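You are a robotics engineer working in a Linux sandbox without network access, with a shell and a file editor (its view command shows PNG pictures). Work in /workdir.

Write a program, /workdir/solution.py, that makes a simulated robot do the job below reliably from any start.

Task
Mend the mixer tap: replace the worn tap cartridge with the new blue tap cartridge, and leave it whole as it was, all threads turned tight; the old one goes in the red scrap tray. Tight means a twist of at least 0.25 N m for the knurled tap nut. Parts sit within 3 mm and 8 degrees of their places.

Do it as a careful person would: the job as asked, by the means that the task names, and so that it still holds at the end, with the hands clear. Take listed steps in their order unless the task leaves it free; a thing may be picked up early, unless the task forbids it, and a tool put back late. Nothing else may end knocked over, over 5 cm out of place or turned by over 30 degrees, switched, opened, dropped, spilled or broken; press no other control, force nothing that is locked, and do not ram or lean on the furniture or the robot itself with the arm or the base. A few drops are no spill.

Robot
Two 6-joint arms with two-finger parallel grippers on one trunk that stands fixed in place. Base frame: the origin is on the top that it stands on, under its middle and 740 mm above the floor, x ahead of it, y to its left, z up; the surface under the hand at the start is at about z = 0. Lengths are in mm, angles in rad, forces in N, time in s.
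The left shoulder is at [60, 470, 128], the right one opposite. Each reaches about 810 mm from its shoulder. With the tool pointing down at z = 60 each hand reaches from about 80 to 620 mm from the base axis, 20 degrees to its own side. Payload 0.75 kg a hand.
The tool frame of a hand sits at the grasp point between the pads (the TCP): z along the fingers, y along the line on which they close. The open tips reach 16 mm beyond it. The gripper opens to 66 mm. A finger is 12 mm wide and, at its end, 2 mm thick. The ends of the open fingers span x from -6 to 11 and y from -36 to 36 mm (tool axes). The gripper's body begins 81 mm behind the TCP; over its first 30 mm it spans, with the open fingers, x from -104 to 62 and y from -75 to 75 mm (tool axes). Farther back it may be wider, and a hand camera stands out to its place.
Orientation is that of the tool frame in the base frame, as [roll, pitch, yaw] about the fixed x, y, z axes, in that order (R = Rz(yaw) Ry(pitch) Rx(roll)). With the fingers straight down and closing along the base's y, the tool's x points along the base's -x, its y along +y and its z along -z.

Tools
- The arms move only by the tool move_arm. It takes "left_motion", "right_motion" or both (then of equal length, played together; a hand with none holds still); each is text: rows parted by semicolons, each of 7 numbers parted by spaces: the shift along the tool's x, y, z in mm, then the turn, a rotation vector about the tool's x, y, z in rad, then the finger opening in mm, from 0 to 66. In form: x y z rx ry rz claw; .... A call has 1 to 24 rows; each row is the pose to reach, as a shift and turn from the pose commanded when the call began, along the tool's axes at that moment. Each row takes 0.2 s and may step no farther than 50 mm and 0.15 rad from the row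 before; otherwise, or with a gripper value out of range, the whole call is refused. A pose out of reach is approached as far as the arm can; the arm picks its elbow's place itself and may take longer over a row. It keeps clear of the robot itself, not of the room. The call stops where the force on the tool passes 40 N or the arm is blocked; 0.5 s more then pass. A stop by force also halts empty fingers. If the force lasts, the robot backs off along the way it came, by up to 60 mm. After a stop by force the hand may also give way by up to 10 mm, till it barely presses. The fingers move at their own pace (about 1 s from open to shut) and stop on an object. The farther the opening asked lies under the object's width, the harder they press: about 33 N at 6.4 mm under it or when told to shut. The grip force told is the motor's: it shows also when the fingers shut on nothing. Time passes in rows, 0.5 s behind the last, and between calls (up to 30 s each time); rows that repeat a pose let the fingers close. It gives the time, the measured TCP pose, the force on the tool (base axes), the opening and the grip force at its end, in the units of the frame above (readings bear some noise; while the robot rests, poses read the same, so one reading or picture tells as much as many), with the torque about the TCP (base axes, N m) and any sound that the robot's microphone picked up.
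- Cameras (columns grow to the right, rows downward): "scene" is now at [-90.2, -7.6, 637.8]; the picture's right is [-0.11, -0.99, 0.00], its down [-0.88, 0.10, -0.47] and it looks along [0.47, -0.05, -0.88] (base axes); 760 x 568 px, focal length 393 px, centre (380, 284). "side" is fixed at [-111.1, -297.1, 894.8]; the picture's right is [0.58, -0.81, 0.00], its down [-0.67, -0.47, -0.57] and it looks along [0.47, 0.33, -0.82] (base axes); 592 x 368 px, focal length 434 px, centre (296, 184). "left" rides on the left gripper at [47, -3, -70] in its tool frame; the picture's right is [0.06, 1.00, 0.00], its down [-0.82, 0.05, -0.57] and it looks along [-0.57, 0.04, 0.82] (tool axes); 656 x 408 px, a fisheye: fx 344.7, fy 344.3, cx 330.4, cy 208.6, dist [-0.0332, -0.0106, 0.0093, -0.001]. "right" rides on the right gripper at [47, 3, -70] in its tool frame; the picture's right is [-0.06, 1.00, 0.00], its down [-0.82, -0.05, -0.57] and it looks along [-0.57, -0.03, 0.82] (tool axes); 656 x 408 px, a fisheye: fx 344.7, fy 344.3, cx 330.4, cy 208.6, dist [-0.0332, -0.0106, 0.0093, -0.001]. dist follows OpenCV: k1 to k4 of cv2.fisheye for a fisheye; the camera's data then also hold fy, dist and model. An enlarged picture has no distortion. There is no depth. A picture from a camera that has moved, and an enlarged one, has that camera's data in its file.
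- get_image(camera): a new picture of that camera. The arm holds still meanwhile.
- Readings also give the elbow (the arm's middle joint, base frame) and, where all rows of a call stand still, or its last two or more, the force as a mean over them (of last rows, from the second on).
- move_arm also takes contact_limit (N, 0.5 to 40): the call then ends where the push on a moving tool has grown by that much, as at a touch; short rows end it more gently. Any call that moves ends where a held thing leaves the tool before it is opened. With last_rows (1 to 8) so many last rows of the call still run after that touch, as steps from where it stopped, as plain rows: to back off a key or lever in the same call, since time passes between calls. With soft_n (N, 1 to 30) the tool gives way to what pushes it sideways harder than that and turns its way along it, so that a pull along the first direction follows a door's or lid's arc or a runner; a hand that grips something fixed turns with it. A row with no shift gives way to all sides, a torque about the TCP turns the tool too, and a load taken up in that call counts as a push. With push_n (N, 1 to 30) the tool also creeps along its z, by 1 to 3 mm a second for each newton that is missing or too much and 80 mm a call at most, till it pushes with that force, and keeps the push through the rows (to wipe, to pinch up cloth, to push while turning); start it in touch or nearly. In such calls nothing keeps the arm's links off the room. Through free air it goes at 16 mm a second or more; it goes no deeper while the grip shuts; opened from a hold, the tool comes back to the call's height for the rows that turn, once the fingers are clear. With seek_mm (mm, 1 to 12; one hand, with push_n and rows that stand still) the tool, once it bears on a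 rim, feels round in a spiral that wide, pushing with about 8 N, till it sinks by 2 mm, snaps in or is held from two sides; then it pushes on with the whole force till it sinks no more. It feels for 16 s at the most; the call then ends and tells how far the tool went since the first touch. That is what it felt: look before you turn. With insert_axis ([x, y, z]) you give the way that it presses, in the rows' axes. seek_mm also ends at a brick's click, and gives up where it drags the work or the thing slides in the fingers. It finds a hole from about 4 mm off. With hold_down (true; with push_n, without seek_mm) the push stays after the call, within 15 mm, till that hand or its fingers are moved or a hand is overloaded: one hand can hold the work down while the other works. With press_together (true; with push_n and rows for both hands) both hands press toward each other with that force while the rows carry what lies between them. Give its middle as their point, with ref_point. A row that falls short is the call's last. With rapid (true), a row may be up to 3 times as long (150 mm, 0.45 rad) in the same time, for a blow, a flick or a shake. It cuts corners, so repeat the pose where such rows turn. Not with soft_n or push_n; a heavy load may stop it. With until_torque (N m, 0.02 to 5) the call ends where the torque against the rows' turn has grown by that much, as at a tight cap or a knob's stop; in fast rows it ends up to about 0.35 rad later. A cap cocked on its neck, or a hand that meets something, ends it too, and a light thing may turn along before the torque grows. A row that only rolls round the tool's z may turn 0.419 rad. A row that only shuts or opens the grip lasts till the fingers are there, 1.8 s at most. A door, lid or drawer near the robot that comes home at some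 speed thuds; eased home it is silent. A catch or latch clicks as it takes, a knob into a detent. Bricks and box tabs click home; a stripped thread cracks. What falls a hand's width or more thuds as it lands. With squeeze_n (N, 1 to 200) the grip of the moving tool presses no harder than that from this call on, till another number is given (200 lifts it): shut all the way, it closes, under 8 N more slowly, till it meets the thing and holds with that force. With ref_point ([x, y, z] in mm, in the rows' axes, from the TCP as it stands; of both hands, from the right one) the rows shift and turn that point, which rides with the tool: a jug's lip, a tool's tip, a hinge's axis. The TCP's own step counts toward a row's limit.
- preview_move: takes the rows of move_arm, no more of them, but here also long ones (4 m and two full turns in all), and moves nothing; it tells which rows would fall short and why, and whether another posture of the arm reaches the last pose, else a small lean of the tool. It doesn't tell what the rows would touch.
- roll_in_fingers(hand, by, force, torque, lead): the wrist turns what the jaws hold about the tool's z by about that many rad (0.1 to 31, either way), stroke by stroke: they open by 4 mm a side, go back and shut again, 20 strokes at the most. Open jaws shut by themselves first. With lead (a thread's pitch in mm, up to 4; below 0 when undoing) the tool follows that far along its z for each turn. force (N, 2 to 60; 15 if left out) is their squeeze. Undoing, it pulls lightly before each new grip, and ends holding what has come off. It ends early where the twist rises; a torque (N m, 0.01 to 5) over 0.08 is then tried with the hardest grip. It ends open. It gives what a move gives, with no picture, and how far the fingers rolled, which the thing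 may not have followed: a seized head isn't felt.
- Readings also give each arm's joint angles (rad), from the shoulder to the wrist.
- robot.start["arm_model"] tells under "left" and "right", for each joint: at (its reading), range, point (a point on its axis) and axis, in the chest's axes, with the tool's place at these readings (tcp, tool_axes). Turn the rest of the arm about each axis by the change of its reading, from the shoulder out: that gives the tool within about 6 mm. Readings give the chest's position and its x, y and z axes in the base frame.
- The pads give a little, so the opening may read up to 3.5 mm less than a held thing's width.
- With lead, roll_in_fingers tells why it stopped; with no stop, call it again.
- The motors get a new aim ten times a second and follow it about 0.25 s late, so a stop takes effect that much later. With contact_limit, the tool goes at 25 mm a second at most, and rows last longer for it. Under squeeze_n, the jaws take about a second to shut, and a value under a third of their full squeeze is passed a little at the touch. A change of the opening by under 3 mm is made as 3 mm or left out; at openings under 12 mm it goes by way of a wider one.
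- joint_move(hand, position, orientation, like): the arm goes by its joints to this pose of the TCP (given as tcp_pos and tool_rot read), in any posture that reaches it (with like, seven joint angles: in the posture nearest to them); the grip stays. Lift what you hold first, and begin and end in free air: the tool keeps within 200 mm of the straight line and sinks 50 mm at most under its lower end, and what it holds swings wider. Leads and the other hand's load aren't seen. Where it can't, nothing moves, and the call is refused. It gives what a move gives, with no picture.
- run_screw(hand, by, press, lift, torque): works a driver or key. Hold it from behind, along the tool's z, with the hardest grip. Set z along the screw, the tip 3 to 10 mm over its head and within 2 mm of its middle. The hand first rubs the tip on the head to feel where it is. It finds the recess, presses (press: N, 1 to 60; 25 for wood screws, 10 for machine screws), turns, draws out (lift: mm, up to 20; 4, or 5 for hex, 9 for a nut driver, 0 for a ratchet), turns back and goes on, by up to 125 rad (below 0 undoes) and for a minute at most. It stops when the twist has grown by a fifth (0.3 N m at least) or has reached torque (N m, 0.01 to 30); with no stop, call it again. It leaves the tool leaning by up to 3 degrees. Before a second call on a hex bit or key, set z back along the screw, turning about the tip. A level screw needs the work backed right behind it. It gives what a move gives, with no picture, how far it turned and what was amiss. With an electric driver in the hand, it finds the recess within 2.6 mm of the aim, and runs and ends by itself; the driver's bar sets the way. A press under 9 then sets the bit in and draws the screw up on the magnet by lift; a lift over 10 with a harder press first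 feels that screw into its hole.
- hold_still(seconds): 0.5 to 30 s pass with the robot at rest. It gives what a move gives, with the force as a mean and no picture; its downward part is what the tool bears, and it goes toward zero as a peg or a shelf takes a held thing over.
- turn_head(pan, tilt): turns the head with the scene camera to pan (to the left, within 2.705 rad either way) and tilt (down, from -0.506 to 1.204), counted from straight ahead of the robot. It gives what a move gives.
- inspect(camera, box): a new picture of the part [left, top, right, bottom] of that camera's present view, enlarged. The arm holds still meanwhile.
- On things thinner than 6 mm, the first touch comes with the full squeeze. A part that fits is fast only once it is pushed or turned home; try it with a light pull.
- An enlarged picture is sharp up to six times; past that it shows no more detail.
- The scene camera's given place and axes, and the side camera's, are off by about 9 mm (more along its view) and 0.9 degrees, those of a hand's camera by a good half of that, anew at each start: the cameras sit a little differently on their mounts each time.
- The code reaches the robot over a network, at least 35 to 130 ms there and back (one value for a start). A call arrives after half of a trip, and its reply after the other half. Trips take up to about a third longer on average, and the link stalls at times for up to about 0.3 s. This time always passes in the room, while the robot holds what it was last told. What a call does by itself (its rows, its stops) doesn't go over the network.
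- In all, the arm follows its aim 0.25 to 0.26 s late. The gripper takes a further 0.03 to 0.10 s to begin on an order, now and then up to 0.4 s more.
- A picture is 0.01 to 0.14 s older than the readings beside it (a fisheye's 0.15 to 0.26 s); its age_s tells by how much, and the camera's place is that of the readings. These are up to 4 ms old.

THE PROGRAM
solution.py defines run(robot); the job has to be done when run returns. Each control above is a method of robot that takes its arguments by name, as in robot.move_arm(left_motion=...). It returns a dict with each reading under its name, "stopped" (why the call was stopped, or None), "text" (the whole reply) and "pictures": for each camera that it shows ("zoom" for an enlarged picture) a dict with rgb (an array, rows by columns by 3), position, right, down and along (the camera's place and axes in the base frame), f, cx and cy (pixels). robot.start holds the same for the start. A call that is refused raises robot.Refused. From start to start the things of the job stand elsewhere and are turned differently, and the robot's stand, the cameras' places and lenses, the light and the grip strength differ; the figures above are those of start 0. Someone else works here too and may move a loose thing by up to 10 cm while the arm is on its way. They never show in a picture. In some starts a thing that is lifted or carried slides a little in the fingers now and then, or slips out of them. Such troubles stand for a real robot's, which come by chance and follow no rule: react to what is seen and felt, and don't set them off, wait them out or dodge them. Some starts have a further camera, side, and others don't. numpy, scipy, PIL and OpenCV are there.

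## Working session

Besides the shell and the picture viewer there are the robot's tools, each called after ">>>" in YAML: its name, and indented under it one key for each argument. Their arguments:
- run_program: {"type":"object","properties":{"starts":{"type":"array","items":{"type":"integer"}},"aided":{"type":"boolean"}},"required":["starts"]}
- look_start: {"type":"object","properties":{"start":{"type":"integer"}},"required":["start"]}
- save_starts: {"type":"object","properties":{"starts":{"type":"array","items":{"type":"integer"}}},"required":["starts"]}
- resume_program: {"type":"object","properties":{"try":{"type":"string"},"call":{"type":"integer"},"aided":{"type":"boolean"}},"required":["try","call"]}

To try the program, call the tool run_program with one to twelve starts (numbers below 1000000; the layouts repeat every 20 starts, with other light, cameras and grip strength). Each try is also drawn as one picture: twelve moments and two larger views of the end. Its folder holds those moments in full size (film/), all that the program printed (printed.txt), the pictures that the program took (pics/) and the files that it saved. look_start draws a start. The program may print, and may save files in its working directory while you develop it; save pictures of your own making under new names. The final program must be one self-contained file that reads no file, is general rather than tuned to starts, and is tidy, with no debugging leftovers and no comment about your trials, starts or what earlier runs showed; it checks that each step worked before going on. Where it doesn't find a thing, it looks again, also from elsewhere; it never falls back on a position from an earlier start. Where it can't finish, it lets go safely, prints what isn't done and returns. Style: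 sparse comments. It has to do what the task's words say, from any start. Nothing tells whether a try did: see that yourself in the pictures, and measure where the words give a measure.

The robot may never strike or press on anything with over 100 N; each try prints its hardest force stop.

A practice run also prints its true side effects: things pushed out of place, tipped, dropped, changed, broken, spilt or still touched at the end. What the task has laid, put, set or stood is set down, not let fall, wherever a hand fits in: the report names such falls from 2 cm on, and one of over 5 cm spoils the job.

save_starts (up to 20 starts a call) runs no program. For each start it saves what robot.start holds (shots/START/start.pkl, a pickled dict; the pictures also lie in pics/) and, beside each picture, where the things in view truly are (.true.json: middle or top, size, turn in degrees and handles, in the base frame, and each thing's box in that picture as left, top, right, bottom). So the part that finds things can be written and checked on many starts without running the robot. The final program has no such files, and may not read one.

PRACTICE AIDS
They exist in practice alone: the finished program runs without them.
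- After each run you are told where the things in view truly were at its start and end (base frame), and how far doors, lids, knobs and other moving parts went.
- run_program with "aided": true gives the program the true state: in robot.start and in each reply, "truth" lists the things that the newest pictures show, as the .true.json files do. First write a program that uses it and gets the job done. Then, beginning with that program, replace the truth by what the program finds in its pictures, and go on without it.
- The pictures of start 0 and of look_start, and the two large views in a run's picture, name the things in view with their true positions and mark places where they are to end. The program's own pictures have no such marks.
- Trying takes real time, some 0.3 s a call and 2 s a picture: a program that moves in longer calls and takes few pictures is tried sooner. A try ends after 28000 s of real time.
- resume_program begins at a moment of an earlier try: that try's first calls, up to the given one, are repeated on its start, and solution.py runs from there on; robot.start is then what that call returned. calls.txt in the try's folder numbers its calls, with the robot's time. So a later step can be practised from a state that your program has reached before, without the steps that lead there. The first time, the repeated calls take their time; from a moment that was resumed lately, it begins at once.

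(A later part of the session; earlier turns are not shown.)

```bash
cd /workdir && sed -n 1,330p src/g_job.py
```

```text
# ---------------------------------------------------------------- the job

WIDE = [110, 0, 550, 240]
IN_HAND = (20, 0.5, 20, 0.008, 0.2, 0.02)
HEAD_POSES = ((-0.25, 1.1), (0.35, 1.1), (-0.8, 1.1))
TRAY, TRAY_FLOOR = np.array([65.0, 75.0, 25.0]), 4.0
POST = np.array([[-60, -35, 0], [30, 35, 600]])
FOOT = np.array([[[-150, -100, 0], [100, 100, 18]], [[-65, -65, 0], [65, 65, 170]]])
Way = collections.namedtuple("Way", "arm spot grasp opening side")


class Job:
    def __init__(self, robot):
        self.robot = robot
        self.right, self.left = Arm(robot, "right"), Arm(robot, "left")
        self.parts = self.worn, self.nut, self.ring, self.dome, self.lever, self.new = parts()
        self.stack = list(self.parts[:-1])
        self.tap = self.tray = self.hold = self.perch = self.first = None
        self.head = np.eye(4)
        self.misses = []

    @property
    def top(self):
        return max([128] + [part.seat + part.shape.height for part in self.stack])

    def level(self, p):
        """The height of what a part at that place rests on: the board, the tray or the table."""
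        within = lambda X, size: (abs(apply(inv(X), p)[:2]) < size[:2]).all()
        return BOARD[2] * within(self.tap, BOARD) + TRAY_FLOOR * within(self.tray, TRAY)

    # ------------------------------------------------------------ looking with the head

    def scene(self, point=None, half=0):
        """The head's picture, or its enlargement round a point."""
        if point is None:
            view = self.overview = View(self.robot.get_image(camera="scene")["pictures"]["scene"])
            self.lens = view.T
            view.T = view.T @ self.head
            return view
        whole = self.overview
        r = half * whole.f / norm(point - whole.T[:3, 3]) * np.array([1.34, 1])
        c = np.clip(whole.project(point), r, np.array([whole.w, whole.h]) - r)
        view = View(self.robot.inspect(camera="scene", box=[int(a) for a in (*(c - r), *(c + r))])["pictures"]["zoom"])
        view.T = whole.T @ inv(self.lens) @ view.T
        return view

    def head_views(self):
        for pan, tilt in HEAD_POSES:
            self.robot.turn_head(pan=pan, tilt=tilt)
            self.robot.hold_still(seconds=0.5)
            yield self.scene()

    def look_round(self, look, name):
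        for view in self.head_views():
            if (found := look(view)) is not None:
                return found
        raise Trouble(f"the {name} was not found")

    def find_tap(self, whole):
        board = guess_board(whole)
        if board is None:
            return None
        view, found = self.scene(board[:3, 3] + 60 * UP, 150), []
        for quarter in range(4):
            fit = fit_board(view, inv(board @ spin(quarter * np.pi / 2)) @ view.T, 2, False)
            if fit:
                seen = view.T @ inv(fit[0])
                found.append((seen, fit_shape(view, WHOLE_TAP, seen, seen, np.array([1, 1, 1, 0.01, 0.01, 0.02]))[1]))
        say("tap candidates", [(round(f[1], 2), show(f[0])) for f in found])
        if not found:
            return None
        seen = best(found)[0]
        tap = upright(seen[:3, 3] * [1, 1, 0], heading(seen))
        self.head = inv(self.lens) @ tap @ inv(seen) @ self.lens
        return tap

    def find_tray(self, whole):
        for place in blobs(whole, whole.mask("red"), 10, 9000, 40000):
            return upright(place * [1, 1, 0], heading(self.tap))
        return None

    # ------------------------------------------------------------ finding a loose part

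    def suspects(self, view, part, from_head):
        """Where something shows that is not accounted for, nearest first to where the part last was."""
        board, tray, *others = (view.covered(apply(X, block(*zip(low - 2, high + 2, (2, 2, 2))))) for X, low, high in self.boxes(part))
        own = view.mask("brass" if part.colour in ("warm", "wood") else part.colour) > 0
        plain = view.mask("mat") + board * view.mask("wood") + tray * view.mask("red") > 0
        places = []
        for mask in [changes(view, self.first)] * from_head + [own & ~plain, ~plain]:
            mask = cv2.morphologyEx((mask & ~np.any(others, 0)).astype(np.uint8), cv2.MORPH_OPEN, np.ones((3, 3)))
            for place in blobs(view, mask, 20, 120, 7500):
                if norm(place - self.tap[:3, 3]) < 600 and all(norm(place - p) > 20 for p in places):
                    places.append(place)
        return sorted(places, key=lambda p: norm(p - part.last))[:5]

    def examine(self, view, part, place, tilt):
        """For each side of the part, how it fits best near that place: quality, spot and side."""
        found = []
        for side, shape in enumerate(part.sides):
            centre, guesses = (shape.points.min(0) + shape.points.max(0)) / 2, []
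            for level in {self.level(place + d) for d in block((-15, 15, 2), (-15, 15, 2), (0, 0, 1))}:
                seen = view.on_plane(view.project(place), level + centre[2])
                for yaw in [heading(self.tap)] if part.spins(side) else np.arange(0, 2 * np.pi, np.pi / 12):
                    guess = upright([*seen[:2], level], yaw) @ shift(-centre[0], -centre[1])
                    guesses.append(scan(view, shape, guess, (21, 21, 0, 0, 0, 0), 3.5))
            for guess, _ in sorted(guesses, key=lambda g: -g[1])[:3]:
                span = (4, 4, 0, 0, 0, 0 if part.spins(side) else 0.15)
                X, quality = fit_part(view, shape, part.colour, guess, span, (20, 20, 1, tilt, tilt, 1 if span[5] else 0.001))
                level = self.level(apply(X, centre))
                doubt = 0.1 * sum(norm(apply(X, centre) - T[:3, 3]) < 30 for T in self.misses) + 0.2 * (abs(level - guess[2, 3]) > 5)
                found.append((quality - min(doubt, 0.2), upright([*X[:2, 3], level], heading(X)), side))
        say("search", part.name, place, " ".join(f"{f[2]}:{f[0]:.2f}" for f in found), show(max(found, key=lambda f: f[0])[1]), self.robot.true(part))
        return found

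    def sightings(self, part):
        """Fits of the part at all that may be it, as seen by the head and then by the hands."""
        for view in self.head_views():
            self.first = self.first or view
            self.bare, self.leaflet = from_above(view, "mat") > 0.5, from_leaflet(view)
            for place in self.suspects(view, part, True):
                yield self.examine(self.scene(place, 80), part, place, 0.02)
        for arm, x, y in ((self.right, -60, -110), (self.right, -60, 90), (self.right, -190, -130), (self.left, -90, 200)):
            above = self.tap @ downward([x, y, 260])
            if arm.posture(above) is not None:
                self.travel(arm, above)
                view = arm.picture(WIDE)
                self.park(arm)
                for place in self.suspects(view, part, False):
                    yield self.examine(view, part, place, 0.04)

    def search(self, part):
        self.park(self.right)
        self.park(self.left)
        found = [(0.3, None, 0)]
        for count, fits in enumerate(self.sightings(part)):
            found = sorted(found + fits, key=lambda fit: -fit[0])
            if found[0][0] > max(0.45, 0.62 - 0.03 * count):
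                break
        self.robot.turn_head(pan=HEAD_POSES[0][0], tilt=HEAD_POSES[0][1])
        if found[0][1] is None:
            raise Trouble(f"the {part.name} was not found")
        part.lay(*found[0][1:])

    # ------------------------------------------------------------ looking with a hand

    def sight(self, span=3):
        """A hand picture over the tap; the board in it corrects the arm's pose."""
        arm = self.right
        view = arm.picture(WIDE)
        fit = fit_board(view, inv(self.tap) @ view.T, span, self.lever not in self.stack + [arm.load])
        before = arm.T
        if fit:
            arm.learn(self.tap @ fit[0], fit[1])
            view.T = arm.T @ arm.mount
        say("   sight", "jump " + str(gap(before, arm.T)[:3]) if fit else "NO BOARD", "tool", show(inv(self.tap) @ arm.T @ pose(DOWN)))
        return view

    def in_hand(self, arm, view):
        """Measures how the part sits in the fingers, for it may slide."""
        part = arm.load
        for sunk, span in ((0, (3, 0, 3, 0, 0.08, 0)), (9, (7, 0, 14, 0, 0.16, 0)), (5, (10, 0, 18, 0, 0.6, 0))):
            X, quality = fit_part(view, part.shape, part.colour, shift(z=-sunk) @ arm.T @ self.hold, span, IN_HAND)
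            say("   in hand", part.name, show(part.grasp @ inv(arm.T) @ X), round(quality, 2), "at", show(inv(self.tap) @ X), self.robot.true(part, self.tap))
            if quality > 0.45:
                self.hold = inv(arm.T) @ X
                return True
        return False

    def on_table(self, arm, view, part, guess, reach):
        tilt, spins = 0.012 if arm.sightings and arm.T[2, 2] < -0.93 else 0.05, part.spins(part.side)
        X, quality = fit_part(view, part.sides[part.side], part.colour, guess,
                              (reach, reach, reach / 3, 0, 0, 0 if spins else min(0.2, reach / 60)), (20, 20, 20, tilt, tilt, 0.001 if spins else 1))
        say("   on table", part.name, show(X), round(quality, 2), self.robot.true(part))
        if quality < (0.38 if part.side else 0.45):
            return None
        if not arm.sightings:
            arm.learn(guess @ inv(X) @ view.T, np.diag([0.1] * 3 + [4000] * 3))
            X, view.T = arm.T @ arm.mount @ inv(view.T) @ X, arm.T @ arm.mount
        return X

    def on_tap(self, part):
        """Looks down on the tap for the part: its pose on or above its seat, or None."""
        self.travel(self.right, self.tap @ downward([0, 0, max(self.top + 35, self.right.T[2, 3] - 30)]))
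        view, yaw = self.sight(), 0.0 if part.round else 1.0
        fit = lambda height, reach, tilt: fit_part(view, part.shape, part.colour, self.tap @ shift(z=part.seat + height),
                                                   (reach, reach, 4, 0, 0, yaw * reach / 20), (20, 20, 20, tilt, tilt, yaw + 0.001))
        X, quality = fit(0, 3, 0.01)
        if quality < 0.6:
            X, quality = best([(X, quality + 0.1)] + [fit(height, 7, 0.1) for height in np.arange(4, part.entry + 24, 8)])
        say("   SEATED", part.name, show(inv(self.tap @ shift(z=part.seat)) @ X), round(quality, 2), self.robot.true(part, self.tap))
        return X if quality > 0.53 else None

    # ------------------------------------------------------------ room

    def boxes(self, part):
        """What stands about, other than the part: each a pose with the low and the high corner."""
        column = np.array([28, 28, self.top])
        fixed = [(self.tap, BOARD * [-1, -1, 0], BOARD), (self.tray, TRAY * [-1, -1, 0], TRAY),
                 (self.tap, column * [-1, -1, 0], column), (self.tap, SPOUT * [1, -1, 0.7], SPOUT * [0, 1, 1])]
        loose = [(p.spot, p.sides[p.side].points) for p in self.parts if p.spot is not None and p is not part]
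        loose += [(self.tap @ shift(z=self.lever.seat), LEVER.points)] * (self.lever in self.stack)
        return fixed + [(X, points.min(0), points.max(0)) for X, points in loose]

    def obstacles(self, part):
        """The same with the robot's own post and its arms' feet."""
        feet = [(pose(p=arm.shoulder * [1, 1, 0]), *box) for arm in (self.right, self.left) for box in FOOT]
        return self.boxes(part) + feet + [(np.eye(4), *POST)]

    def room(self, T, opening, part):
        """How far the hand at T keeps from everything but the part; the fingers may come close to what is under them."""
        points = apply(T, hand_points(opening))
        points[:, 2] += 8 * (points[:, 2] < 30)
        if points[:, 2].min() < 7:
            return 0.0
        return min(sample(self.leaflet, cell(points)[None]).min(), *(from_box(points, *box).min() for box in self.obstacles(part)))

    def stance(self, part, side):
        """The held part's pose on a spot from which it comes to rest on that side, without the hand leaning too far."""
        rest = part.sides[side].frame
        fingers = (rest @ inv(self.hold))[:3, 2]
        for lean in (0.78, 0.65, 0.5, 0.35):
            excess = max(0, np.arccos(-fingers[2].clip(-1, 1)) - lean)
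            frame = part.shape.resting(pose(turn(excess * unit(np.cross(UP, fingers) + 1e-9))) @ rest).frame
            if apply(frame @ inv(self.hold), hand_points(66))[:, 2].min() > -2:
                break
        return frame

    def spot_costs(self, part, arms):
        """For each cell of the table: the room round it, and what speaks against putting the part there."""
        view = self.scene()
        things = sum(from_above(view, colour) for colour in ("blue", "red", "warm")) > 0.5
        free = (self.bare & ~things) | (from_above(view, "mat") > 0.5)
        room = distance(cv2.medianBlur(free.astype(np.uint8), 3))
        for X, low, high in self.obstacles(part):
            room = np.minimum(room, from_box(TABLE, X, low - 200 * UP, high + 200 * UP))
        away = norm(TABLE - self.tap[:3, 3], axis=-1)
        tail = np.min([sample(room, cell(TABLE - x * self.tap[:3, 0])) + x / 4 for x in (0, 35, 70)], 0) if part is self.lever else room
        short = lambda value, least: np.maximum(0, least - value)
        cost = 0.6 * away + 1.2 * short(away, 170) + 2 * short(tail, 65) + 20 * short(tail, 42) + short(TABLE[..., 0], 100)
        cost += short(self.leaflet, 145) + 20 * short(self.leaflet, 110) + 20 * short(norm(TABLE, axis=-1), 140)
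        for arm in arms:
            reach = norm((TABLE - arm.shoulder)[..., :2], axis=-1)
            cost += 2 * short(-reach, -420) + 20 * short(-reach, -540) + short(reach, 270) + 20 * short(reach, 220)
        return room, cost

    def free_spot(self, part, side, arms):
        """Where the held part can rest on that side with room for the hand, now and when it is taken up again."""
        room, cost = self.spot_costs(part, arms)
        grasp = self.stance(part, side) @ inv(self.hold)
        for index in np.argsort(cost, axis=None)[:4000:8]:
            for yaw in (0, 1, -1, 2, -2, 3, -3, 4)[:8 if side or grasp[2, 2] > -0.8 else 1]:
                X = upright(TABLE.reshape(-1, 3)[index], heading(self.tap) + yaw * np.pi / 4)
                if sample(room, cell(apply(X, part.sides[side].points))[None]).min() > 12 \
                        and self.room(shift(z=4) @ X @ grasp, 66 if side else part.opening, part) > 14 \
                        and all(arms[0].posture(shift(z=z) @ X @ grasp) is not None for z in (0, 70)) \
                        and any(way.side == part.after[side] for way in self.ways(part, X, side, arms[-1:])):
                    say("   spot", show(X), cost.flat[index])
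                    return X
        raise Trouble(f"there is no room for the {part.name}")

    # ------------------------------------------------------------ moving

    def travel(self, arm, goal):
        """To the goal, over whatever stands in between."""
        points = np.vstack([hand_points(arm.claw)] + ([apply(self.hold, arm.load.shape.points)] if arm.load else []))
        for margin in (0, 40):
            path = arm.line(goal)
            for T in path:
                P = apply(T, points)
                floor = np.full(len(P), 46.0 if arm.load else 105.0)
                for X, low, high in self.boxes(arm.load):
                    aside = from_box(P, X, low - 999 * UP, high + 999 * UP)
                    floor = np.maximum(floor, X[2, 3] + high[2] + 24 - 2 * np.maximum(0, aside - 30))
                wrist = apply(T, [0, 0, -200]) - arm.shoulder
                highest = np.sqrt(max(0, 585 ** 2 - wrist[:2] @ wrist[:2])) - wrist[2]
                T[2, 3] += min(max(0, (floor + margin - P[:, 2]).max()), highest)
            if arm.glide(*(path if len(path) > 2 else []), goal, rest=1) or norm(gap(arm.T, goal)[:3]) < 12:
                return
            say("! travel", arm.reply["text"][-200:])
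        raise Trouble(f"the {arm.side} arm was stopped on its way")

    @staticmethod
    def lookout(arm):
        return downward([280, np.sign(arm.shoulder[1]) * 410, 300])

    def park(self, arm):
        if norm(gap(arm.T, self.lookout(arm))[:3]) > 100:
            self.travel(arm, self.lookout(arm))

    def grip(self, arm, part, grasp, width):
        arm.fingers(0, 1)
        self.hold, arm.held = inv(grasp), arm.width
        arm.load = part if abs(arm.width - width) < 4.5 else None
        return arm.load is not None

    @staticmethod
    def let_go(arm, opening, lift):
        before, arm.load = arm.T, None
        arm.fingers(opening, 1)
        arm.glide(before @ shift(z=-lift), step=12, rest=1)

    # ------------------------------------------------------------ on the table

    def ways(self, part, spot, side, arms):
        """The ways to pick the part up that leave room for the hand and suit the joints, the best first."""
        options = []
        for cost, X, grasp, after in part.grasps(spot, side):
            T = X @ grasp
            cost += abs(wrap(heading(X) - heading(spot))) / 2
            cost += 6 * sum(norm(gap(T, other) * [1, 1, 1, 60, 60, 60]) < 25 for other in self.misses)
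            for opening in {gape(part.widths[side]), min(66, part.widths[side] + 10)}:
                room = self.room(T, opening, part)
                total = cost + 3 * max(0, 7 - room) - opening / 8
                options += [(total + 8 * i, Way(arm, X, grasp, opening, after)) for i, arm in enumerate(arms) if room > 1]
        for _, way in sorted(options, key=lambda option: option[0]):
            if all(way.arm.posture(way.spot @ way.grasp @ shift(z=-height)) is not None for height in (0, 85)):
                yield way

    def line_up(self, part, way):
        """Brings the fingers round the part, looking three times on the way. False if it is not as expected."""
        arm, X, grasp = way.arm, way.spot, way.grasp
        clear = np.clip(apply(inv(grasp), part.sides[part.side].points)[:, 2].min(), -45, 0) - 16
        for height, reach in ((clear - 40, 24), (clear - 6, 7), (0, 3)):
            goal = X @ grasp @ shift(z=height)
            keyed = reach > 10 and part is self.new and not part.side and grasp[2, 2] < -0.99
            if keyed:
                goal = goal @ shift(x=24) @ pitch(0.35)
            if reach > 10:
                self.travel(arm, goal)
```

```bash
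cd /workdir && sed -n 330,620p src/g_job.py; cat dev/spy.py dev/main.py dev/lib.py dev/lg.sh dev/odd.sh
```

```text
                self.travel(arm, goal)
                arm.settle(goal, 4, 2)
            elif not arm.descend(goal, 2 if height else 1):
                return False
            view = arm.picture(WIDE)
            seen = self.on_table(arm, view, part, X, reach)
            if seen is None and (reach > 10 or not part.side):
                return False
            X = X if seen is None else seen
            if keyed and (angle := lug_angle(view, X)):
                part.lay(upright([*X[:2, 3], way.spot[2, 3]], heading(X) + angle), 0)
                return False
        return arm.descend(X @ grasp, 1)

    def pick_up(self, part, way):
        arm, shape = way.arm, part.sides[part.side]
        part.spot, arm.claw = None, way.opening
        self.misses.append(way.spot @ way.grasp)
        if not (self.line_up(part, way) and self.grip(arm, part, inv(shape.frame) @ way.grasp, part.widths[part.side])):
            self.let_go(arm, way.opening, 40)
            return False
        self.misses = []
        p = apply(inv(self.tap), way.spot[:3, 3]) * [1, 1, 0]
        away = self.tap[:3, :3] @ (p - np.clip(p, SPOUT * [1, -1, 0], SPOUT * [0, 1, 0]))
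        aside = away * max(0, 45 / (norm(away) + 1) - 1)
        arm.glide(*(pose(p=lift) @ arm.T for lift in (12 * UP, aside + 14 * UP, aside + 30 * UP)), step=10, rest=1)
        self.in_hand(arm, arm.picture(WIDE))
        return True

    def set_down(self, arm, spot, side=0):
        part = arm.load
        goal = lambda height: shift(z=height) @ spot @ self.stance(part, side) @ inv(self.hold)
        self.travel(arm, goal(22))
        self.in_hand(arm, arm.picture(WIDE))
        arm.descend(goal(6), 4)
        for _ in range(5):
            before = arm.T
            arm.press(4, 5)
            X = arm.T @ self.hold @ inv(self.stance(part, side))
            if gap(arm.T, before)[2] < 1.5 and X[2, 3] < spot[2, 3] + 6:
                break
        say("   down", show(X), self.robot.true(part))
        part.lay(upright([*X[:2, 3], spot[2, 3]], heading(X)), side)
        self.let_go(arm, gape(arm.held), 38 - np.clip(apply(self.hold, part.shape.points)[:, 2].min(), -45, 0))

    def fetch(self, arm, part):
        """Ends with the part in this arm's fingers, held the way it goes on the tap."""
        other = self.left if arm is self.right else self.right
        for _ in range(10):
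            if part.spot is None:
                self.search(part)
            ways = self.ways(part, part.spot, part.side, (arm, other))
            way = next((way for way in ways if way.arm.reaches(way.spot @ way.grasp)), None)
            if way is None:
                self.misses.append(part.spot)
                part.spot = None
                raise Trouble(f"the {part.name} is out of reach")
            say("   grasp", way.arm.side, show(way.grasp @ inv(part.sides[part.side].frame @ part.grasp)), part.side, way.side, way.opening)
            self.park(other if way.arm is arm else arm)
            if self.pick_up(part, way):
                tipped = part.side
                if way.arm is arm and not tipped and norm(rotvec((part.grasp @ self.hold)[:3, :3])) < 0.2:
                    return
                self.set_down(way.arm, self.free_spot(part, way.side, (way.arm, way.arm if way.side else arm)), way.side)
                if tipped and part.shape is CARTRIDGE:
                    part.spot = None
        raise Trouble(f"the {part.name} could not be picked up")

    # ------------------------------------------------------------ on the tap

    def take_off(self, part):
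        arm, seated = self.right, self.tap @ shift(z=part.seat)
        grasp = (seated if self.perch is None else self.perch) @ part.grasp
        arm.claw = part.opening
        above = grasp @ shift(z=min(-30, grasp[2, 3] - self.top - 32))
        self.travel(arm, above)
        arm.settle(above, 2.5)
        self.sight()
        arm.descend(grasp @ shift(z=-8), 1.5)
        self.sight()
        arm.descend(grasp, 1.0)
        if part is self.nut:
            self.unscrew(grasp, 3 if self.perch is None else 0)
        elif not self.grip(arm, part, part.grasp, part.widths[0]):
            raise Lost(f"the {part.name} was not gripped")
        self.forget(part)
        free = lambda: shift(z=self.top + 14 - part.seat) @ seated @ inv(self.hold)
        arm.glide(shift(z=np.clip(gap(arm.T, free())[2], 0, 30)) @ arm.T, step=6)
        if not arm.glide(free(), step=10, rest=1):
            raise Lost(f"the {part.name} does not come off")
        self.in_hand(arm, self.sight())
        arm.glide(free(), step=8)

    def unscrew(self, grasp, strokes):
        """Turns the nut back under a light pull; after so many strokes it tries whether it comes away."""
        arm, home = self.right, self.right.q[5]
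        for stroke in range(9):
            arm.roll(2.7 - arm.q[5])
            if not self.grip(arm, self.nut, self.nut.grasp, self.nut.widths[0]):
                raise Lost("the nut was not gripped")
            low = arm.T[2, 3]
            arm.play([[0, 0, -4, 0, 0, 0, 0]])
            arm.roll(-2.7 - arm.q[5])
            if stroke >= strokes:
                arm.glide(shift(z=16) @ arm.T, step=5)
                say("   pulled", arm.T[2, 3] - low, arm.force)
                if arm.T[2, 3] > low + 11:
                    arm.glide(shift(z=14) @ arm.T, step=7)
                    return arm.roll(home - arm.q[5])
                arm.glide(shift(z=-16) @ arm.T, step=8)
            arm.play([[0, 0, 2.7, 0, 0, 0, 0]])
            arm.load = None
            arm.fingers(self.nut.opening)
        raise Trouble("the nut does not come off")

    def put_on(self, part):
        arm = self.right
        goal = lambda height: self.tap @ shift(z=part.seat + height) @ inv(self.hold)
        offset = lambda: inv(self.tap @ shift(z=part.seat)) @ arm.T @ self.hold
        look = lambda: self.in_hand(arm, self.sight())
        clear = self.top + 14 - part.seat
        self.travel(arm, goal(clear + 10))
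        look()
        arm.descend(goal(clear), 2)
        for attempt in range(4):
            if offset()[2, 3] > max(part.entry + 25, clear - 8):
                arm.descend(goal(clear - 11), 1.2)
            arm.descend(goal(part.entry + 7), 1)
            look()
            arm.descend(goal(part.entry + 3), 0.6)
            say("   lined up", show(offset()))
            for _ in range(6):
                before = arm.T
                arm.press(part.push, 6, **({"seek_mm": 3} if attempt else {}))
                say("   pressed", show(offset()), arm.force)
                if gap(arm.T, before)[2] < 1.5 or attempt:
                    break
            look()
            if offset()[2, 3] < (6.5 if part is self.nut else 3):
                break
            say("! stuck", show(offset()))
            arm.glide(goal(part.entry + 14), step=8, rest=1)
            look()
        else:
            raise Trouble(f"the {part.name} does not go on")
        home = arm.q[5]
        fast = part is not self.nut or self.tighten()
        say("   tight", fast) if part is self.nut else 0
        self.stack.append(part)
        self.let_go(arm, 66, 0)
        if part is self.nut:
            arm.roll(home - arm.q[5])
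        arm.glide(shift(z=self.top + 35 - goal(0)[2, 3]) @ goal(0), step=12, rest=1)
        X = self.on_tap(part)
        if not fast or X is not None and (X[2, 3] > part.seat + 3.5 or X[2, 2] < 0.992):
            raise Lost(f"the {part.name} is not home")

    def tighten(self):
        """Runs the nut down stroke by stroke, then draws it up in small steps. False if it binds early or never."""
        arm, turned, drag = self.right, 0.0, [0.05]
        for _ in range(24):
            if arm.q[5] > 2.4:
                arm.load = None
                arm.fingers(self.nut.opening)
                arm.roll(-2.7 - arm.q[5])
                slid = (self.nut.grasp @ self.hold)[2, 3]
                if slid < -4:
                    arm.glide(shift(z=slid) @ arm.T, step=6)
                if not self.grip(arm, self.nut, shift(z=slid * (slid < -4)) @ inv(self.hold), self.nut.widths[0]):
                    raise Lost("the nut was not gripped")
            start = arm.q[5]
            reply = arm.roll(min(2.7, 2.55 - start), 0.25 if turned < 12 else 0.13, until_torque=0.2)
            turned += arm.q[5] - start
            say("   turned", round(turned, 2), show(inv(self.tap) @ arm.T @ pose(DOWN)), arm.torque, reply["stopped"])
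            if not reply["stopped"] and arm.torque[2] < 0.3:
                drag.append(arm.torque[2])
                continue
            twists = [0.0]
            while len(twists) < 16 and arm.q[5] < 2.97 and twists[-1] < 0.45:
                arm.roll(0.03)
                twists.append(arm.torque[2] - np.median(drag))
            say("   twists", np.array(twists), np.median(drag))
            if np.sort(twists)[-2] > 0.33 or twists[-1] >= 0.45:
                return turned > 12
        return False

    # ------------------------------------------------------------ the steps

    def forget(self, part):
        self.stack = [other for other in self.stack if other is not part]
        part.spot = self.perch = None

    def take(self, arm, part):
        """Gets the part into the arm's fingers, from the tap or from the table."""
        if part in self.stack or self.perch is not None:
            self.park(self.left)
            self.take_off(part)
            if arm is self.right:
                return
            self.set_down(self.right, self.free_spot(part, 0, (self.right, self.left)))
        self.fetch(arm, part)

    def strip(self, part):
        self.take(self.right, part)
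        self.set_down(self.right, self.free_spot(part, 0, (self.right,)))

    def scrap(self, part):
        arm = self.left
        if part.spot is None and part not in self.stack and self.perch is None:
            self.search(part)
            if self.level(apply(part.spot @ part.sides[part.side].frame, part.waist * UP)) == TRAY_FLOOR:
                return
        self.take(arm, part)
        for _ in range(4):
            self.travel(arm, self.tray @ shift(z=45) @ inv(self.hold))
            view = arm.picture([0, 0, 656, 300])
            depth = distance(from_above(view, "mat", 20) < 0.5) * (from_above(view, "red", 20) > 0.5)
            away = norm(TABLE - self.tray[:3, 3], axis=-1)
            spot = np.unravel_index((np.minimum(depth, 55) - 0.2 * away).argmax(), away.shape)
            say("   tray", self.tray[:3, 3], TABLE[spot], depth[spot])
            if depth[spot] > 45 and away[spot] < 35:
                self.set_down(arm, upright(TABLE[spot] + TRAY_FLOOR * UP, heading(self.tap)))
                return self.park(arm)
            self.park(arm)
            self.tray = self.look_round(self.find_tray, "scrap tray")
        raise Trouble("the scrap tray was not found")

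    def mount(self, part):
        self.take(self.right, part)
        self.put_on(part)

    def recover(self, part, trouble):
        """Frees the hands after a step went wrong, and sees whether the part is on the tap."""
        arm, lost = self.left if self.left.load else self.right, isinstance(trouble, Lost)
        say("! RECOVER", part.name, trouble, show(inv(self.tap) @ arm.T))
        if arm.load and not lost:
            side = np.argmin([(shape.frame @ inv(self.hold))[2, 2] for shape in part.sides])
            self.set_down(arm, self.free_spot(part, side, (arm,)), side)
            return self.forget(part)
        near = norm(gap(arm.T, self.tap)[:2]) < 70 and arm.T[2, 3] > 120
        if lost:
            part.last = arm.T[:3, 3] * [1, 1, 0]
            self.forget(part)
        self.let_go(arm, 66 if near else gape(arm.held or 66), 0)
        arm.glide(shift(z=max(10, (self.top + 70 if near else 120) - arm.T[2, 3])) @ arm.T, step=12)
        if part.spot is None and part not in self.stack and (near or not lost):
            self.park(self.left)
            self.perch = self.on_tap(part)

    def persist(self, step, part):
        say({"strip": "TAKE OFF", "scrap": "SCRAP", "mount": "PUT ON"}[step.__name__], part.name)
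        trouble = None
        for _ in range(7):
            try:
                if trouble:
                    self.recover(part, trouble)
                return step(part)
            except Trouble as error:
                trouble = error
        raise trouble

    def prepare(self):
        for arm in (self.left, self.right):
            arm.claw = 66
            for yaw in (0, 0.6, -0.6, 1.2):
                arm.glide(*arm.line(self.lookout(arm) @ spin(yaw)), rest=1)
                if arm.calibrate():
                    break
            else:
                raise Trouble(f"the {arm.side} camera does not show the fingers")
        self.tap = self.look_round(self.find_tap, "tap")
        self.tray = self.look_round(self.find_tray, "scrap tray")
        for part in self.parts:
            part.last = self.tap[:3, 3]
        self.search(self.new)
        self.travel(self.right, self.tap @ downward([-15, 0, 285]))
        self.sight(10)

    def mend(self):
        self.prepare()
        for part in (self.lever, self.dome, self.ring, self.nut):
            self.persist(self.strip, part)
        self.persist(self.scrap, self.worn)
        for part in (self.new, self.nut, self.ring, self.dome, self.lever):
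            self.persist(self.mount, part)
        self.park(self.right)


# ---- development only
import pickle, json, time, traceback, sys
np.set_printoptions(precision=2, suppress=True, linewidth=250)
_LOGF = None
def say(*a):
    global _LOGF
    if _LOGF is None: _LOGF = open("log.txt", "w")
    print(*a, file=_LOGF, flush=True)
def show(T):
    return "[%.1f %.1f %.1f | %.1f %.1f %.1f]" % (*T[:3, 3], *np.degrees([T[0, 2], T[1, 2], np.arctan2(T[1, 0], T[0, 0])]))
class Spy:
    KEYS = {"lever": "mixer lever", "dome": "chrome dome", "ring": "hot limit ring", "nut": "knurled tap nut", "worn cartridge": "worn tap cartridge", "blue cartridge": "blue tap cartridge"}
    def __init__(s, robot, replay=()):
        s.r, s.start, s.Refused, s.n, s.job, s.replay = robot, robot.start, robot.Refused, 0, None, list(replay)
        if s.replay: s.start = s.replay.pop(0)
        s.dropped = []
        s.out = open("record.pkl", "wb"); s.keep(dict(s.start))
        s.truth = {t["name"]: t for t in s.start.get("truth") or [] if "centre" in t}
        s.origin = np.array(s.truth["chrome dome"]["centre"]) * [1, 1, 0] if "chrome dome" in s.truth else None
    def keep(s, item):
        pickle.dump(item, s.out); s.out.flush()
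    def true(s, part, tap=None):
        t = s.truth.get(s.KEYS[part.name])
        if not t or s.origin is None: return ""
        c = np.array(t["centre"]) - s.origin + (0 if tap is not None or s.job.tap is None else s.job.tap[:3, 3])
        return "TRUE c=%.0f %.0f %.0f foot=%.0f yaw=%.0f tilt=%.0f" % (*c, t["foot_top_z"][0], (t["yaw"] + 270) % 360 - 180, t["tilt"])
    def meddle(s, kw):
        """Deliberate drops, to practise on."""
        side = "left" if "left_motion" in kw else "right"
        a = getattr(s.job, side)
        if not DROPS or not a.load or len(kw) > 1: return kw
        rows = np.array([r.split() for r in kw[side + "_motion"].split(";")], float)
        if len(rows) < 4 or norm(rows[-1, :3]) < 25 or abs(rows[:, 6]).max() > 0: return kw
        rng = np.random.default_rng(int(abs(sum(s.start["right_tcp_pos"])) * 10) + 1000 * s.n + DROPS.get("seed", 0))
        name = a.load.name
        if s.dropped.count(name) >= 1 or rng.random() > DROPS.get(name.split()[-1], DROPS["all"]): return kw
        s.dropped.append(name)
        k = rng.integers(1, min(len(rows), 14))
        at = a.T @ nudge(rows[k])
        clear = at[2, 3] > 70 and (norm(gap(at, s.job.tap)[:2]) > 30 or at[2, 3] > s.job.top + 60)
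        tip = rng.uniform(-0.35, 0.35) * (rng.random() < 0.6) * clear
        out = rows[:k + 1].copy()
        out[:, 4] += np.clip(tip, -0.02 * (1 + np.arange(k + 1)), 0.02 * (1 + np.arange(k + 1)))
        extra = [out[-1] + [0, 0, 0, 0, (tip - (out[-1, 4] - rows[k, 4])) * t, 0, 0] for t in (0.34, 0.67, 1)] if tip else []
        out = np.vstack([out] + extra)
        if not tip: out[-1:, 6] = min(66, a.held + 7)
        hold = np.tile(out[-1], (6, 1)); hold[:3, 6] = min(66, a.held + 7); hold[3:, 6] = 0
        say("! DROP", name, show(inv(s.job.tap) @ at), round(tip, 2))
        return a.motion(np.vstack([out, hold]))
    def __getattr__(s, name):
        def call(**kw):
            old = bool(s.replay)
            if old:
                e = s.replay.pop(0); r = e["reply"]
                if e["name"] != name: raise RuntimeError(f"replay differs at {s.n + 1}: {e['name']} / {name}")
            else:
                if name == "move_arm": kw = s.meddle(kw)
                r = getattr(s.r, name)(**kw)
            s.n += 1
            for t in r.get("truth") or []:
                if "centre" in t: s.truth[t["name"]] = t
            side = "left" if "left_motion" in kw or kw.get("camera") == "left" else "right"
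            a = s.job and getattr(s.job, side)
            s.keep(dict(n=s.n, name=name, kw=kw, reply=dict(r), T=a and a.T, mount=a and a.mount, tap=s.job and s.job.tap, hold=s.job and s.job.hold))
            if "right_tcp_pos" in r:
                extra = [l for l in r["text"].split("\n") if not l.startswith(("left_", "right_", "chest", "head", "time", "right joints", "left joints", "stops so"))]
                opts = {k: (np.round(v, 2) if k == "insert_axis" else v) for k, v in kw.items() if not k.endswith("motion")}
                mo = kw.get("right_motion") or kw.get("left_motion") or ""
                last = np.array(mo.split(";")[-1].split(), float) if mo else ""
                g = lambda k: r[f"{side}_{k}"]
                say(f"  #{s.n} t={r['time']} {side[0]} {mo.count(';') + 1 if mo else name} {last} {opts or ''} p={g('tcp_pos')} w={g('grip_width')} g={g('grip_force')} F={g('wrist_force')} T={g('wrist_torque')} {' | '.join(extra)}")
            else:
                say(f"  #{s.n} pic {kw}")
            return r
        return call
def records(path):
    out = []
    with open(path, "rb") as f:
        while True:
            try: out.append(pickle.load(f))
            except (EOFError, pickle.UnpicklingError): return out
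def run(robot):
    replay = ()
    if REPLAY:
        import glob
        replay = records(glob.glob(f"/workdir/runs/{REPLAY[0]}*")[0] + "/record.pkl")[:REPLAY[1] + 1]
    spy = Spy(robot, replay)
    try:
        spy.job = Job(spy)
        spy.job.mend()
        print("DONE", spy.n)
    except Exception:
        say(traceback.format_exc()); print(traceback.format_exc()[-600:])
import sys,pickle,glob,json,time
exec("".join(open(f).read() for f in sorted(glob.glob('/workdir/src/[a-y]_*.py'))))
np.set_printoptions(precision=2, suppress=True, linewidth=220)
sys.path.insert(0,'/workdir/dev')
from mont import mont
def load(run):
    return {e['n']:e for e in pickle.load(open(glob.glob(f'/workdir/runs/{run}*')[0]+'/log.pkl','rb'))}
def truth(e,name):
    for t in e['truth'] or []:
        if name in t['name'] and 'centre' in t: return t
def save(ims,cols=3,w=None,names=None,path='/workdir/pics/m.png'):
    cv2.imwrite(path,mont([np.clip(i,0,255).astype(np.uint8)[:,:,::-1] for i in ims],cols,w,names))
def dots(im,uv,col=(0,255,255),r=1):
    for p in np.reshape(uv,(-1,2)):
        if np.isfinite(p).all() and abs(p).max()<5000: cv2.circle(im,(int(p[0]*16),int(p[1]*16)),int(r*16),col,-1,cv2.LINE_AA,4)
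import itertools
def grid(T,**ax):
    keys='x y z rx ry rz'.split(); out=[]
    for c in itertools.product(*[ax.get(k,[0]) for k in keys]): out.append(T@nudge(np.array(c,float)))
    return out
def vw(e):
    v=View(e['pic']); 
    if e['cam']!='scene': v.T=e['T']@e['mount']
    return v
def draw(v,shape,X,zoom=1):
    im=v.rgb.astype(np.uint8).copy(); P,D=shape.edges((inv(X)@v.T)[:3,3]); uv=v.project(apply(X,P))
    c=(uv.min(0)+uv.max(0))/2; h=max(uv.max(0)-uv.min(0))/2*1.15; s=328/h
    im=cv2.warpAffine(im,np.array([[s,0,328-s*c[0]],[0,s,328-s*c[1]]]),(656,656),flags=cv2.INTER_CUBIC)
    dots(im,(uv-c)*s+328,(0,255,255),1.2); return im
def measure(build,p0,items,free,rounds=4,spread=np.array([9,9,9,.02,.02,.02])):
    p=dict(p0); Xs=[X for v,X in items]
    for it in range(rounds):
        sh=build(**p); obs=[]
        for i,(v,X0) in enumerate(items):
            Xs[i],q=fit_shape(v,sh,Xs[i],X0,spread,reaches=(4,2.5) if it<2 else (2.5,2)); obs.append((fit_shape.last,q))
        # sensitivities of the edge points by nearest correspondence
        rows=[];rhs=[]
        shs={k:build(**{**p,k:p[k]+0.02}) for k in free}
        for i,(v,X0) in enumerate(items):
            (P,seen,n,res),q=obs[i]; T=inv(v.T)@Xs[i]
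            idx=np.array([np.argmin(norm(sh.lines[:,:3]-a,axis=1)) for a in P]); on=norm(sh.lines[idx,:3]-P,axis=1)<1e-6
            f=lambda Q,T=T:((v.pix(apply(T,Q))-seen)*n).sum(1)
            r0=f(P); J=np.zeros((len(P),len(free)+6*len(items)))
            for j,k in enumerate(free):
                if len(shs[k].lines)==len(sh.lines): J[:,j]=(f(P+shs[k].lines[idx,:3]-sh.lines[idx,:3])-r0)/0.02
            for j in range(6): J[:,len(free)+6*i+j]=(f(P,T@nudge(np.eye(6)[j]*1e-4))-r0)/1e-4
            w=on/np.sqrt(1+(r0/1.0)**2)
            rows.append(J*w[:,None]); rhs.append(-r0*w)
            Jp=np.zeros((6,J.shape[1])); Jp[:,len(free)+6*i:len(free)+6*i+6]=np.diag(1/spread); rows.append(Jp); E=inv(X0)@Xs[i]; rhs.append(-np.r_[E[:3,3],rotvec(E[:3,:3])]/spread)
        rows.append(np.eye(len(free),rows[0].shape[1])); rhs.append(np.zeros(len(free)))
        d=np.linalg.lstsq(np.vstack(rows),np.concatenate(rhs),rcond=None)[0]
        for j,k in enumerate(free): p[k]+=d[j]
        for i in range(len(items)): Xs[i]=Xs[i]@nudge(d[len(free)+6*i:][:6])
    print({k:round(float(x),2) for k,x in p.items()},[round(o[1],2) for o in obs])
    return build(**p),Xs
def start(e,name,sh,h,rng=6,ry=[0]):
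    v=vw(e); t=truth(e,name); X=upright(np.array(t['centre'])-[0,0,h/2])
    a=np.arange(-rng,rng+.1,1.)
    X2=best_guess(v,sh,grid(X,x=a,y=a,z=np.arange(-4,4.1,2),ry=ry),2.0)
    return v,X2
tap=upright([350,-150,0])
def seen(e,sp=False):
    v=View(e['pic']); g=fit_board(v,inv(tap)@e['T']@e['mount'],8,sp)
    if g is None: return None
    v.T=g[0]; return v
def shot(s):
    st=pickle.load(open(f'/workdir/shots/{s}/start.pkl','rb'))
    T={}
    for f in glob.glob(f'/workdir/shots/{s}/pics/*.true.json'):
        tr=json.load(open(f)); tr=tr if isinstance(tr,list) else tr['things']
        for t in tr:
            if 'centre' in t: T[t['name']]=t
    return st,T
def classes(v):
    im=np.zeros_like(v.rgb)
    for k,c in dict(mat=(0,110,0),red=(255,0,0),blue=(0,0,255),brass=(255,255,0),wood=(170,100,40),grey=(200,200,200)).items(): im[v.mask(k)>0]=c
    return im

def rec(run):
    out=[]
    with open(glob.glob(f'/workdir/runs/{run}*')[0]+'/record.pkl','rb') as f:
        while True:
            try: out.append(pickle.load(f))
            except (EOFError,pickle.UnpicklingError): return out
def rv(e):
    p=e['reply']['pictures']; v=View(p.get('zoom') or p['scene'])
    if e['kw'].get('camera') not in ('scene',None): v.T=e['T']@e['mount']
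    return v
#!/bin/bash
# compact log: dev/lg.sh RUN [from] [to] ; ALL=1 shows every call
f=$(ls -d /workdir/runs/$1* | head -1)/log.txt
sed -n "/${2:-.}/,/${3:-ZZZZ}/p" $f | sed 's/  */ /g; s/np.float64//g; s/array//g; s/\[ /[/g; s/the commanded pose is now the measured one//; s/(right hand)//' | if [ -n "$ALL" ]; then cat; else grep -v "^ #[0-9]* pic" | grep -v "^ #.* T=\[[^a-zA-Z]*$"; fi | cut -c1-${W:-300}
#!/bin/bash
# the unusual lines of a run
f=$(ls -d /workdir/runs/$1* | head -1)/log.txt
python - "$f" <<'P'
import re,sys
last={}
for l in open(sys.argv[1]):
    l=re.sub(r'\s+',' ',l).strip().replace('[ ','[').replace('np.float64','').replace('the commanded pose is now the measured one','')
    show=False
    if l.startswith(('TAKE','PUT','SCRAP')): head=l; print('  >',l[:3]+l[l.find(' ',5):] if ' ' in l else l,end=''); nl=True; continue
    m=re.match(r'in hand (.*?) \[(.*?)\] ([\d.]+)',l)
    if m:
        v=[float(x) for x in m[2].replace('|','').split()]; q=float(m[3]); o=last.get(m[1]); last[m[1]]=v
        show=q<0.5 or max(abs(v[0]),abs(v[2]))>4 or abs(v[3])>3.5
    m=re.match(r'on table .*?\] ([\d.]+)',l)
    if m: show=float(m[1])<0.55
    if l.startswith(('search','twists','tight F','NO ','!')) or 'NO BOARD' in l: show=True
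    if l.startswith('grasp') and '[0.0 0.0 0.0 | 0.0 0.0 0.0]' not in l.replace('-0.0','0.0'): show=True
    if l.startswith('preview'): show=True
    if l.startswith('#') and re.search('stopped|reach|heard|went',l) and not re.search('heard: (pop|snap)$|torque grew',l): show=True; l=re.sub(r' g=.*? T=\[.*?\]','',l)
    m=re.match(r'SEATED .*?\[(.*?)\] ([\d.]+)',l)
    if m:
        v=[float(x) for x in m[1].replace('|','').split()]; show=abs(v[2])>2 or float(m[2])<0.55
    if re.match(r'\S*(Trouble|Lost|Error)',l): show=True
    if 'since the first touch' in l: show=False
    if l.startswith('search blue') and 'head' not in dir(): show=False
    if show: print('\n',l[:int(__import__('os').environ.get('W',210))],end='')
print()
P
```

View /workdir/pics/m.png

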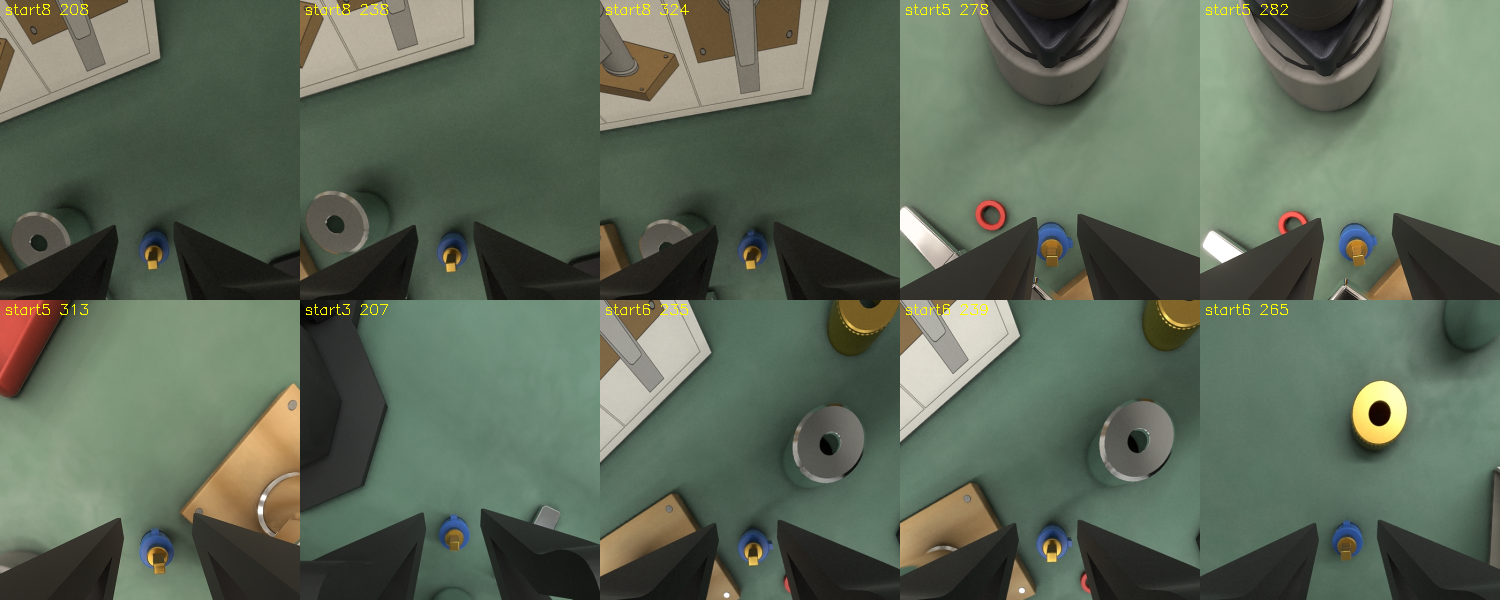

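```bash
cd /workdir && grep -h "preview" runs/01[678]*/log.txt | grep -v "^  #" | cut -c1-330 | sort | uniq -c | sort -rn | head -8; echo; for r in 016_start4 016_start5; do grep -n -B3 "RECOVER" runs/$r/log.txt | sed 's/  */ /g' | cut -c1-260 | head -12; done; ls runs | tail -30 | tr '\n' ' '; du -sh runs
```

```text
      1    preview 9 right hand would fall short: row 7, 8, 9 (row 7: joint 6 at its end (1 is at the shoulder); short by 4.0 mm and 2.112 rad; another posture of the arm reaches the last pose)
      1    preview 8 right hand would fall short: row 8 (row 8: joint 6 at its end (1 is at the shoulder); short by 41.0 mm and 2.025 rad; another posture of the arm reaches the last pose)
      1    preview 17 left hand would fall short: row 13, 14, 15, 16, 17 (row 13: the arm would meet the other arm; short by 25.0 mm and 0.0 rad; no clear posture reaches the last pose from here; it does with the tool turned by [-0.367, 0.367, -0.017] rad about the base axes)
      1    preview 17 left hand would fall short: row 13, 14, 15, 16, 17 (row 13: the arm would meet the other arm; short by 25.0 mm and 0.0 rad; no clear posture reaches the last pose from here; it does with the tool turned by [-0.367, -0.367, 0.0] rad about the base axes)
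      1    preview 17 left hand would fall short: row 13, 14, 15, 16, 17 (row 13: the arm would meet the other arm; short by 13.0 mm and 0.0 rad; no clear posture reaches the last pose from here; it does with the tool turned by [-0.367, 0.367, -0.017] rad about the base axes)
      1    preview 17 left hand would fall short: row 12, 13, 14, 15, 16, 17 (row 12: the arm would meet the other arm; short by 6.0 mm and 0.0 rad; no clear posture reaches the last pose from here; it does with the tool turned by [-0.367, 0.367, 0.0] rad about the base axes)
      1    preview 16 right hand would fall short: row 11, 12, 13, 14, 15, 16 (row 11: joint 6 at its end (1 is at the shoulder); short by 2.0 mm and 1.396 rad; another posture of the arm reaches the last pose)
      1    preview 13 right hand would fall short: row 12, 13 (row 12: joint 6 at its end (1 is at the shoulder); short by 7.0 mm and 1.134 rad; another posture of the arm reaches the last pose)

005_start0 006_start0 007_start0 008_start0 009_start0 010_start1 011_start1 012_start1 012_start5 013_start1 014_start1 015_start2 015_start3 015_start4 015_start5 015_start6 015_start7 016_start0 016_start2 016_start3 016_start4 016_start5 016_start6 017_start5 018_start10 018_start11 018_start3 018_start4 018_start8 018_start9 3.5G	runs
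```

```bash
cd /workdir && for r in 016_start4 016_start5; do echo == $r; grep -n -i -B4 "slipped\|left the\|leaves\|thud" runs/$r/log.txt | sed 's/  */ /g' | cut -c1-230 | head -24; done; df -h /workdir | tail -1; grep -h "body" runs/*/log.txt | cut -c1-300 | head -3
```

```text
== 016_start4
42- in hand lever [0.4 -0.2 -1.5 | 1.1 0.1 0.1] 0.6 at [-0.3 0.6 194.0 | 1.2 0.3 0.1] TRUE c=-36 1 206 foot=195 yaw=0 tilt=0
43- #35 t=36.9 r 1 [ 0.03 -0.73 -0.41 -0. -0.02 0. 0. ] p=[257.8, -53.0, 212.9] w=31.4 g=32.8 F=[2.4, 6.1, 1.8] T=[-0.12, 0.1, -0.01] 
44- #36 pic {'camera': 'scene'}
45- spot [ 236. -212. 0.] 0 88.0 102.00083481566209
46: #37 t=39.7 r 14 [ 30.57 -160.62 173.6 -0. -0.2 -0.04 0. ] p=[244.5, -163.8, 159.6] w=0.0 g=23.9 F=[-0.4, -0.7, 0.1] T=[0.0, -0.09, -0.01] heard: thud | stopped in row 7 (right hand): the held thing left the tool; the commanded
== 016_start5
289- #236 t=293.6 l 1 [ 1.76 -1.39 -2.37 0.01 0. -0. 30. ] p=[133.4, -16.1, 70.9] w=29.9 g=0.1 F=[1.3, -4.6, -1.9] T=[-0.08, -0.03, -0.01] 
290- #237 t=294.3 l 1 [ 0.85 -1.13 -0.42 0. 0. -0. 30. ] p=[133.3, -15.8, 71.2] w=29.9 g=0.0 F=[-0.3, -1.8, -2.6] T=[-0.14, -0.08, 0.0] 
291- #238 t=295.1 l 1 [ 0.74 -1.42 -0.11 0. 0. -0. 30. ] p=[132.2, -16.1, 71.6] w=29.9 g=0.2 F=[-0.2, 0.0, -2.0] T=[0.07, 0.02, 0.01] 
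292- #239 t=296.4 l 2 [0. 0. 0. 0. 0. 0. 0.] p=[132.2, -16.4, 72.1] w=7.0 g=30.3 F=[0.8, -2.9, 0.3] T=[0.06, -0.03, 0.01] 
293: #240 t=298.5 l 6 [ -1.17 -0.43 -30. -0. -0. -0. 0. ] p=[131.9, -14.7, 100.4] w=0.0 g=23.2 F=[0.1, 1.1, -0.5] T=[-0.04, 0.04, 0.0] stopped in row 6 (left hand): the held thing left the tool; the commanded pose is now the measu
--
373- in hand blue cartridge [1.6 -0.3 -9.6 | 0.5 0.3 -89.8] 0.24 at [-122.7 50.2 11.4 | 0.5 2.8 -134.9] TRUE c=-120 61 64 foot=23 yaw=-134 tilt=1
374- in hand blue cartridge [1.4 -0.3 -10.7 | 0.9 0.4 -89.2] 0.24 at [-122.8 50.2 10.3 | 0.8 2.5 -134.4] TRUE c=-120 61 64 foot=23 yaw=-134 tilt=1
375- #300 pic {'camera': 'scene'}
376- spot [140. -16. 0.] 0 56.0 202.66577315342593
377: #301 t=370.2 r 18 [ 37.21 33.29 -87.47 -0.04 0. -1.74 0. ] p=[125.9, -87.2, 180.1] w=0.0 g=23.1 F=[-0.6, 0.2, 1.0] T=[-0.02, 0.01, 0.0] stopped in row 7 (right hand): the held thing left the tool; the commanded pose is now th
/dev/vda        252G  5.8G   76G   8% /
  #56 t=62.0 r 18 [297.74   4.38 175.73   0.01  -0.02  -0.     0.  ]  p=[-40.9, -96.6, 151.4] w=54.4 g=32.8 F=[1.7, -5.3, -2.6] T=[0.1, 0.08, -0.02] right hand out of reach, approached as far as the arm can: row 12 (row 12: the arm would meet the robot's body; short by 19.0 mm and 0.0 rad)
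  #251 t=369.2 r 10 [39.42 45.25 81.65 -0.01 -0.   -0.62  0.  ]  p=[-62.6, -98.9, 175.4] w=7.0 g=29.6 F=[3.4, -7.0, -2.8] T=[0.26, 0.25, -0.2] right hand out of reach, approached as far as the arm can: row 3 (row 3: the arm would meet the robot's body; short by 14.0 mm and 0.14 rad)
  #60 t=66.4 r 18 [298.75 -14.28 192.44   0.03  -0.01   0.03   0.  ]  p=[-40.2, -96.0, 156.0] w=54.4 g=33.0 F=[1.3, -4.9, -2.2] T=[0.09, 0.06, 0.01] right hand out of reach, approached as far as the arm can: row 11 (row 11: the arm would meet the robot's body; short by 6.0 mm and 0.0 rad)
```

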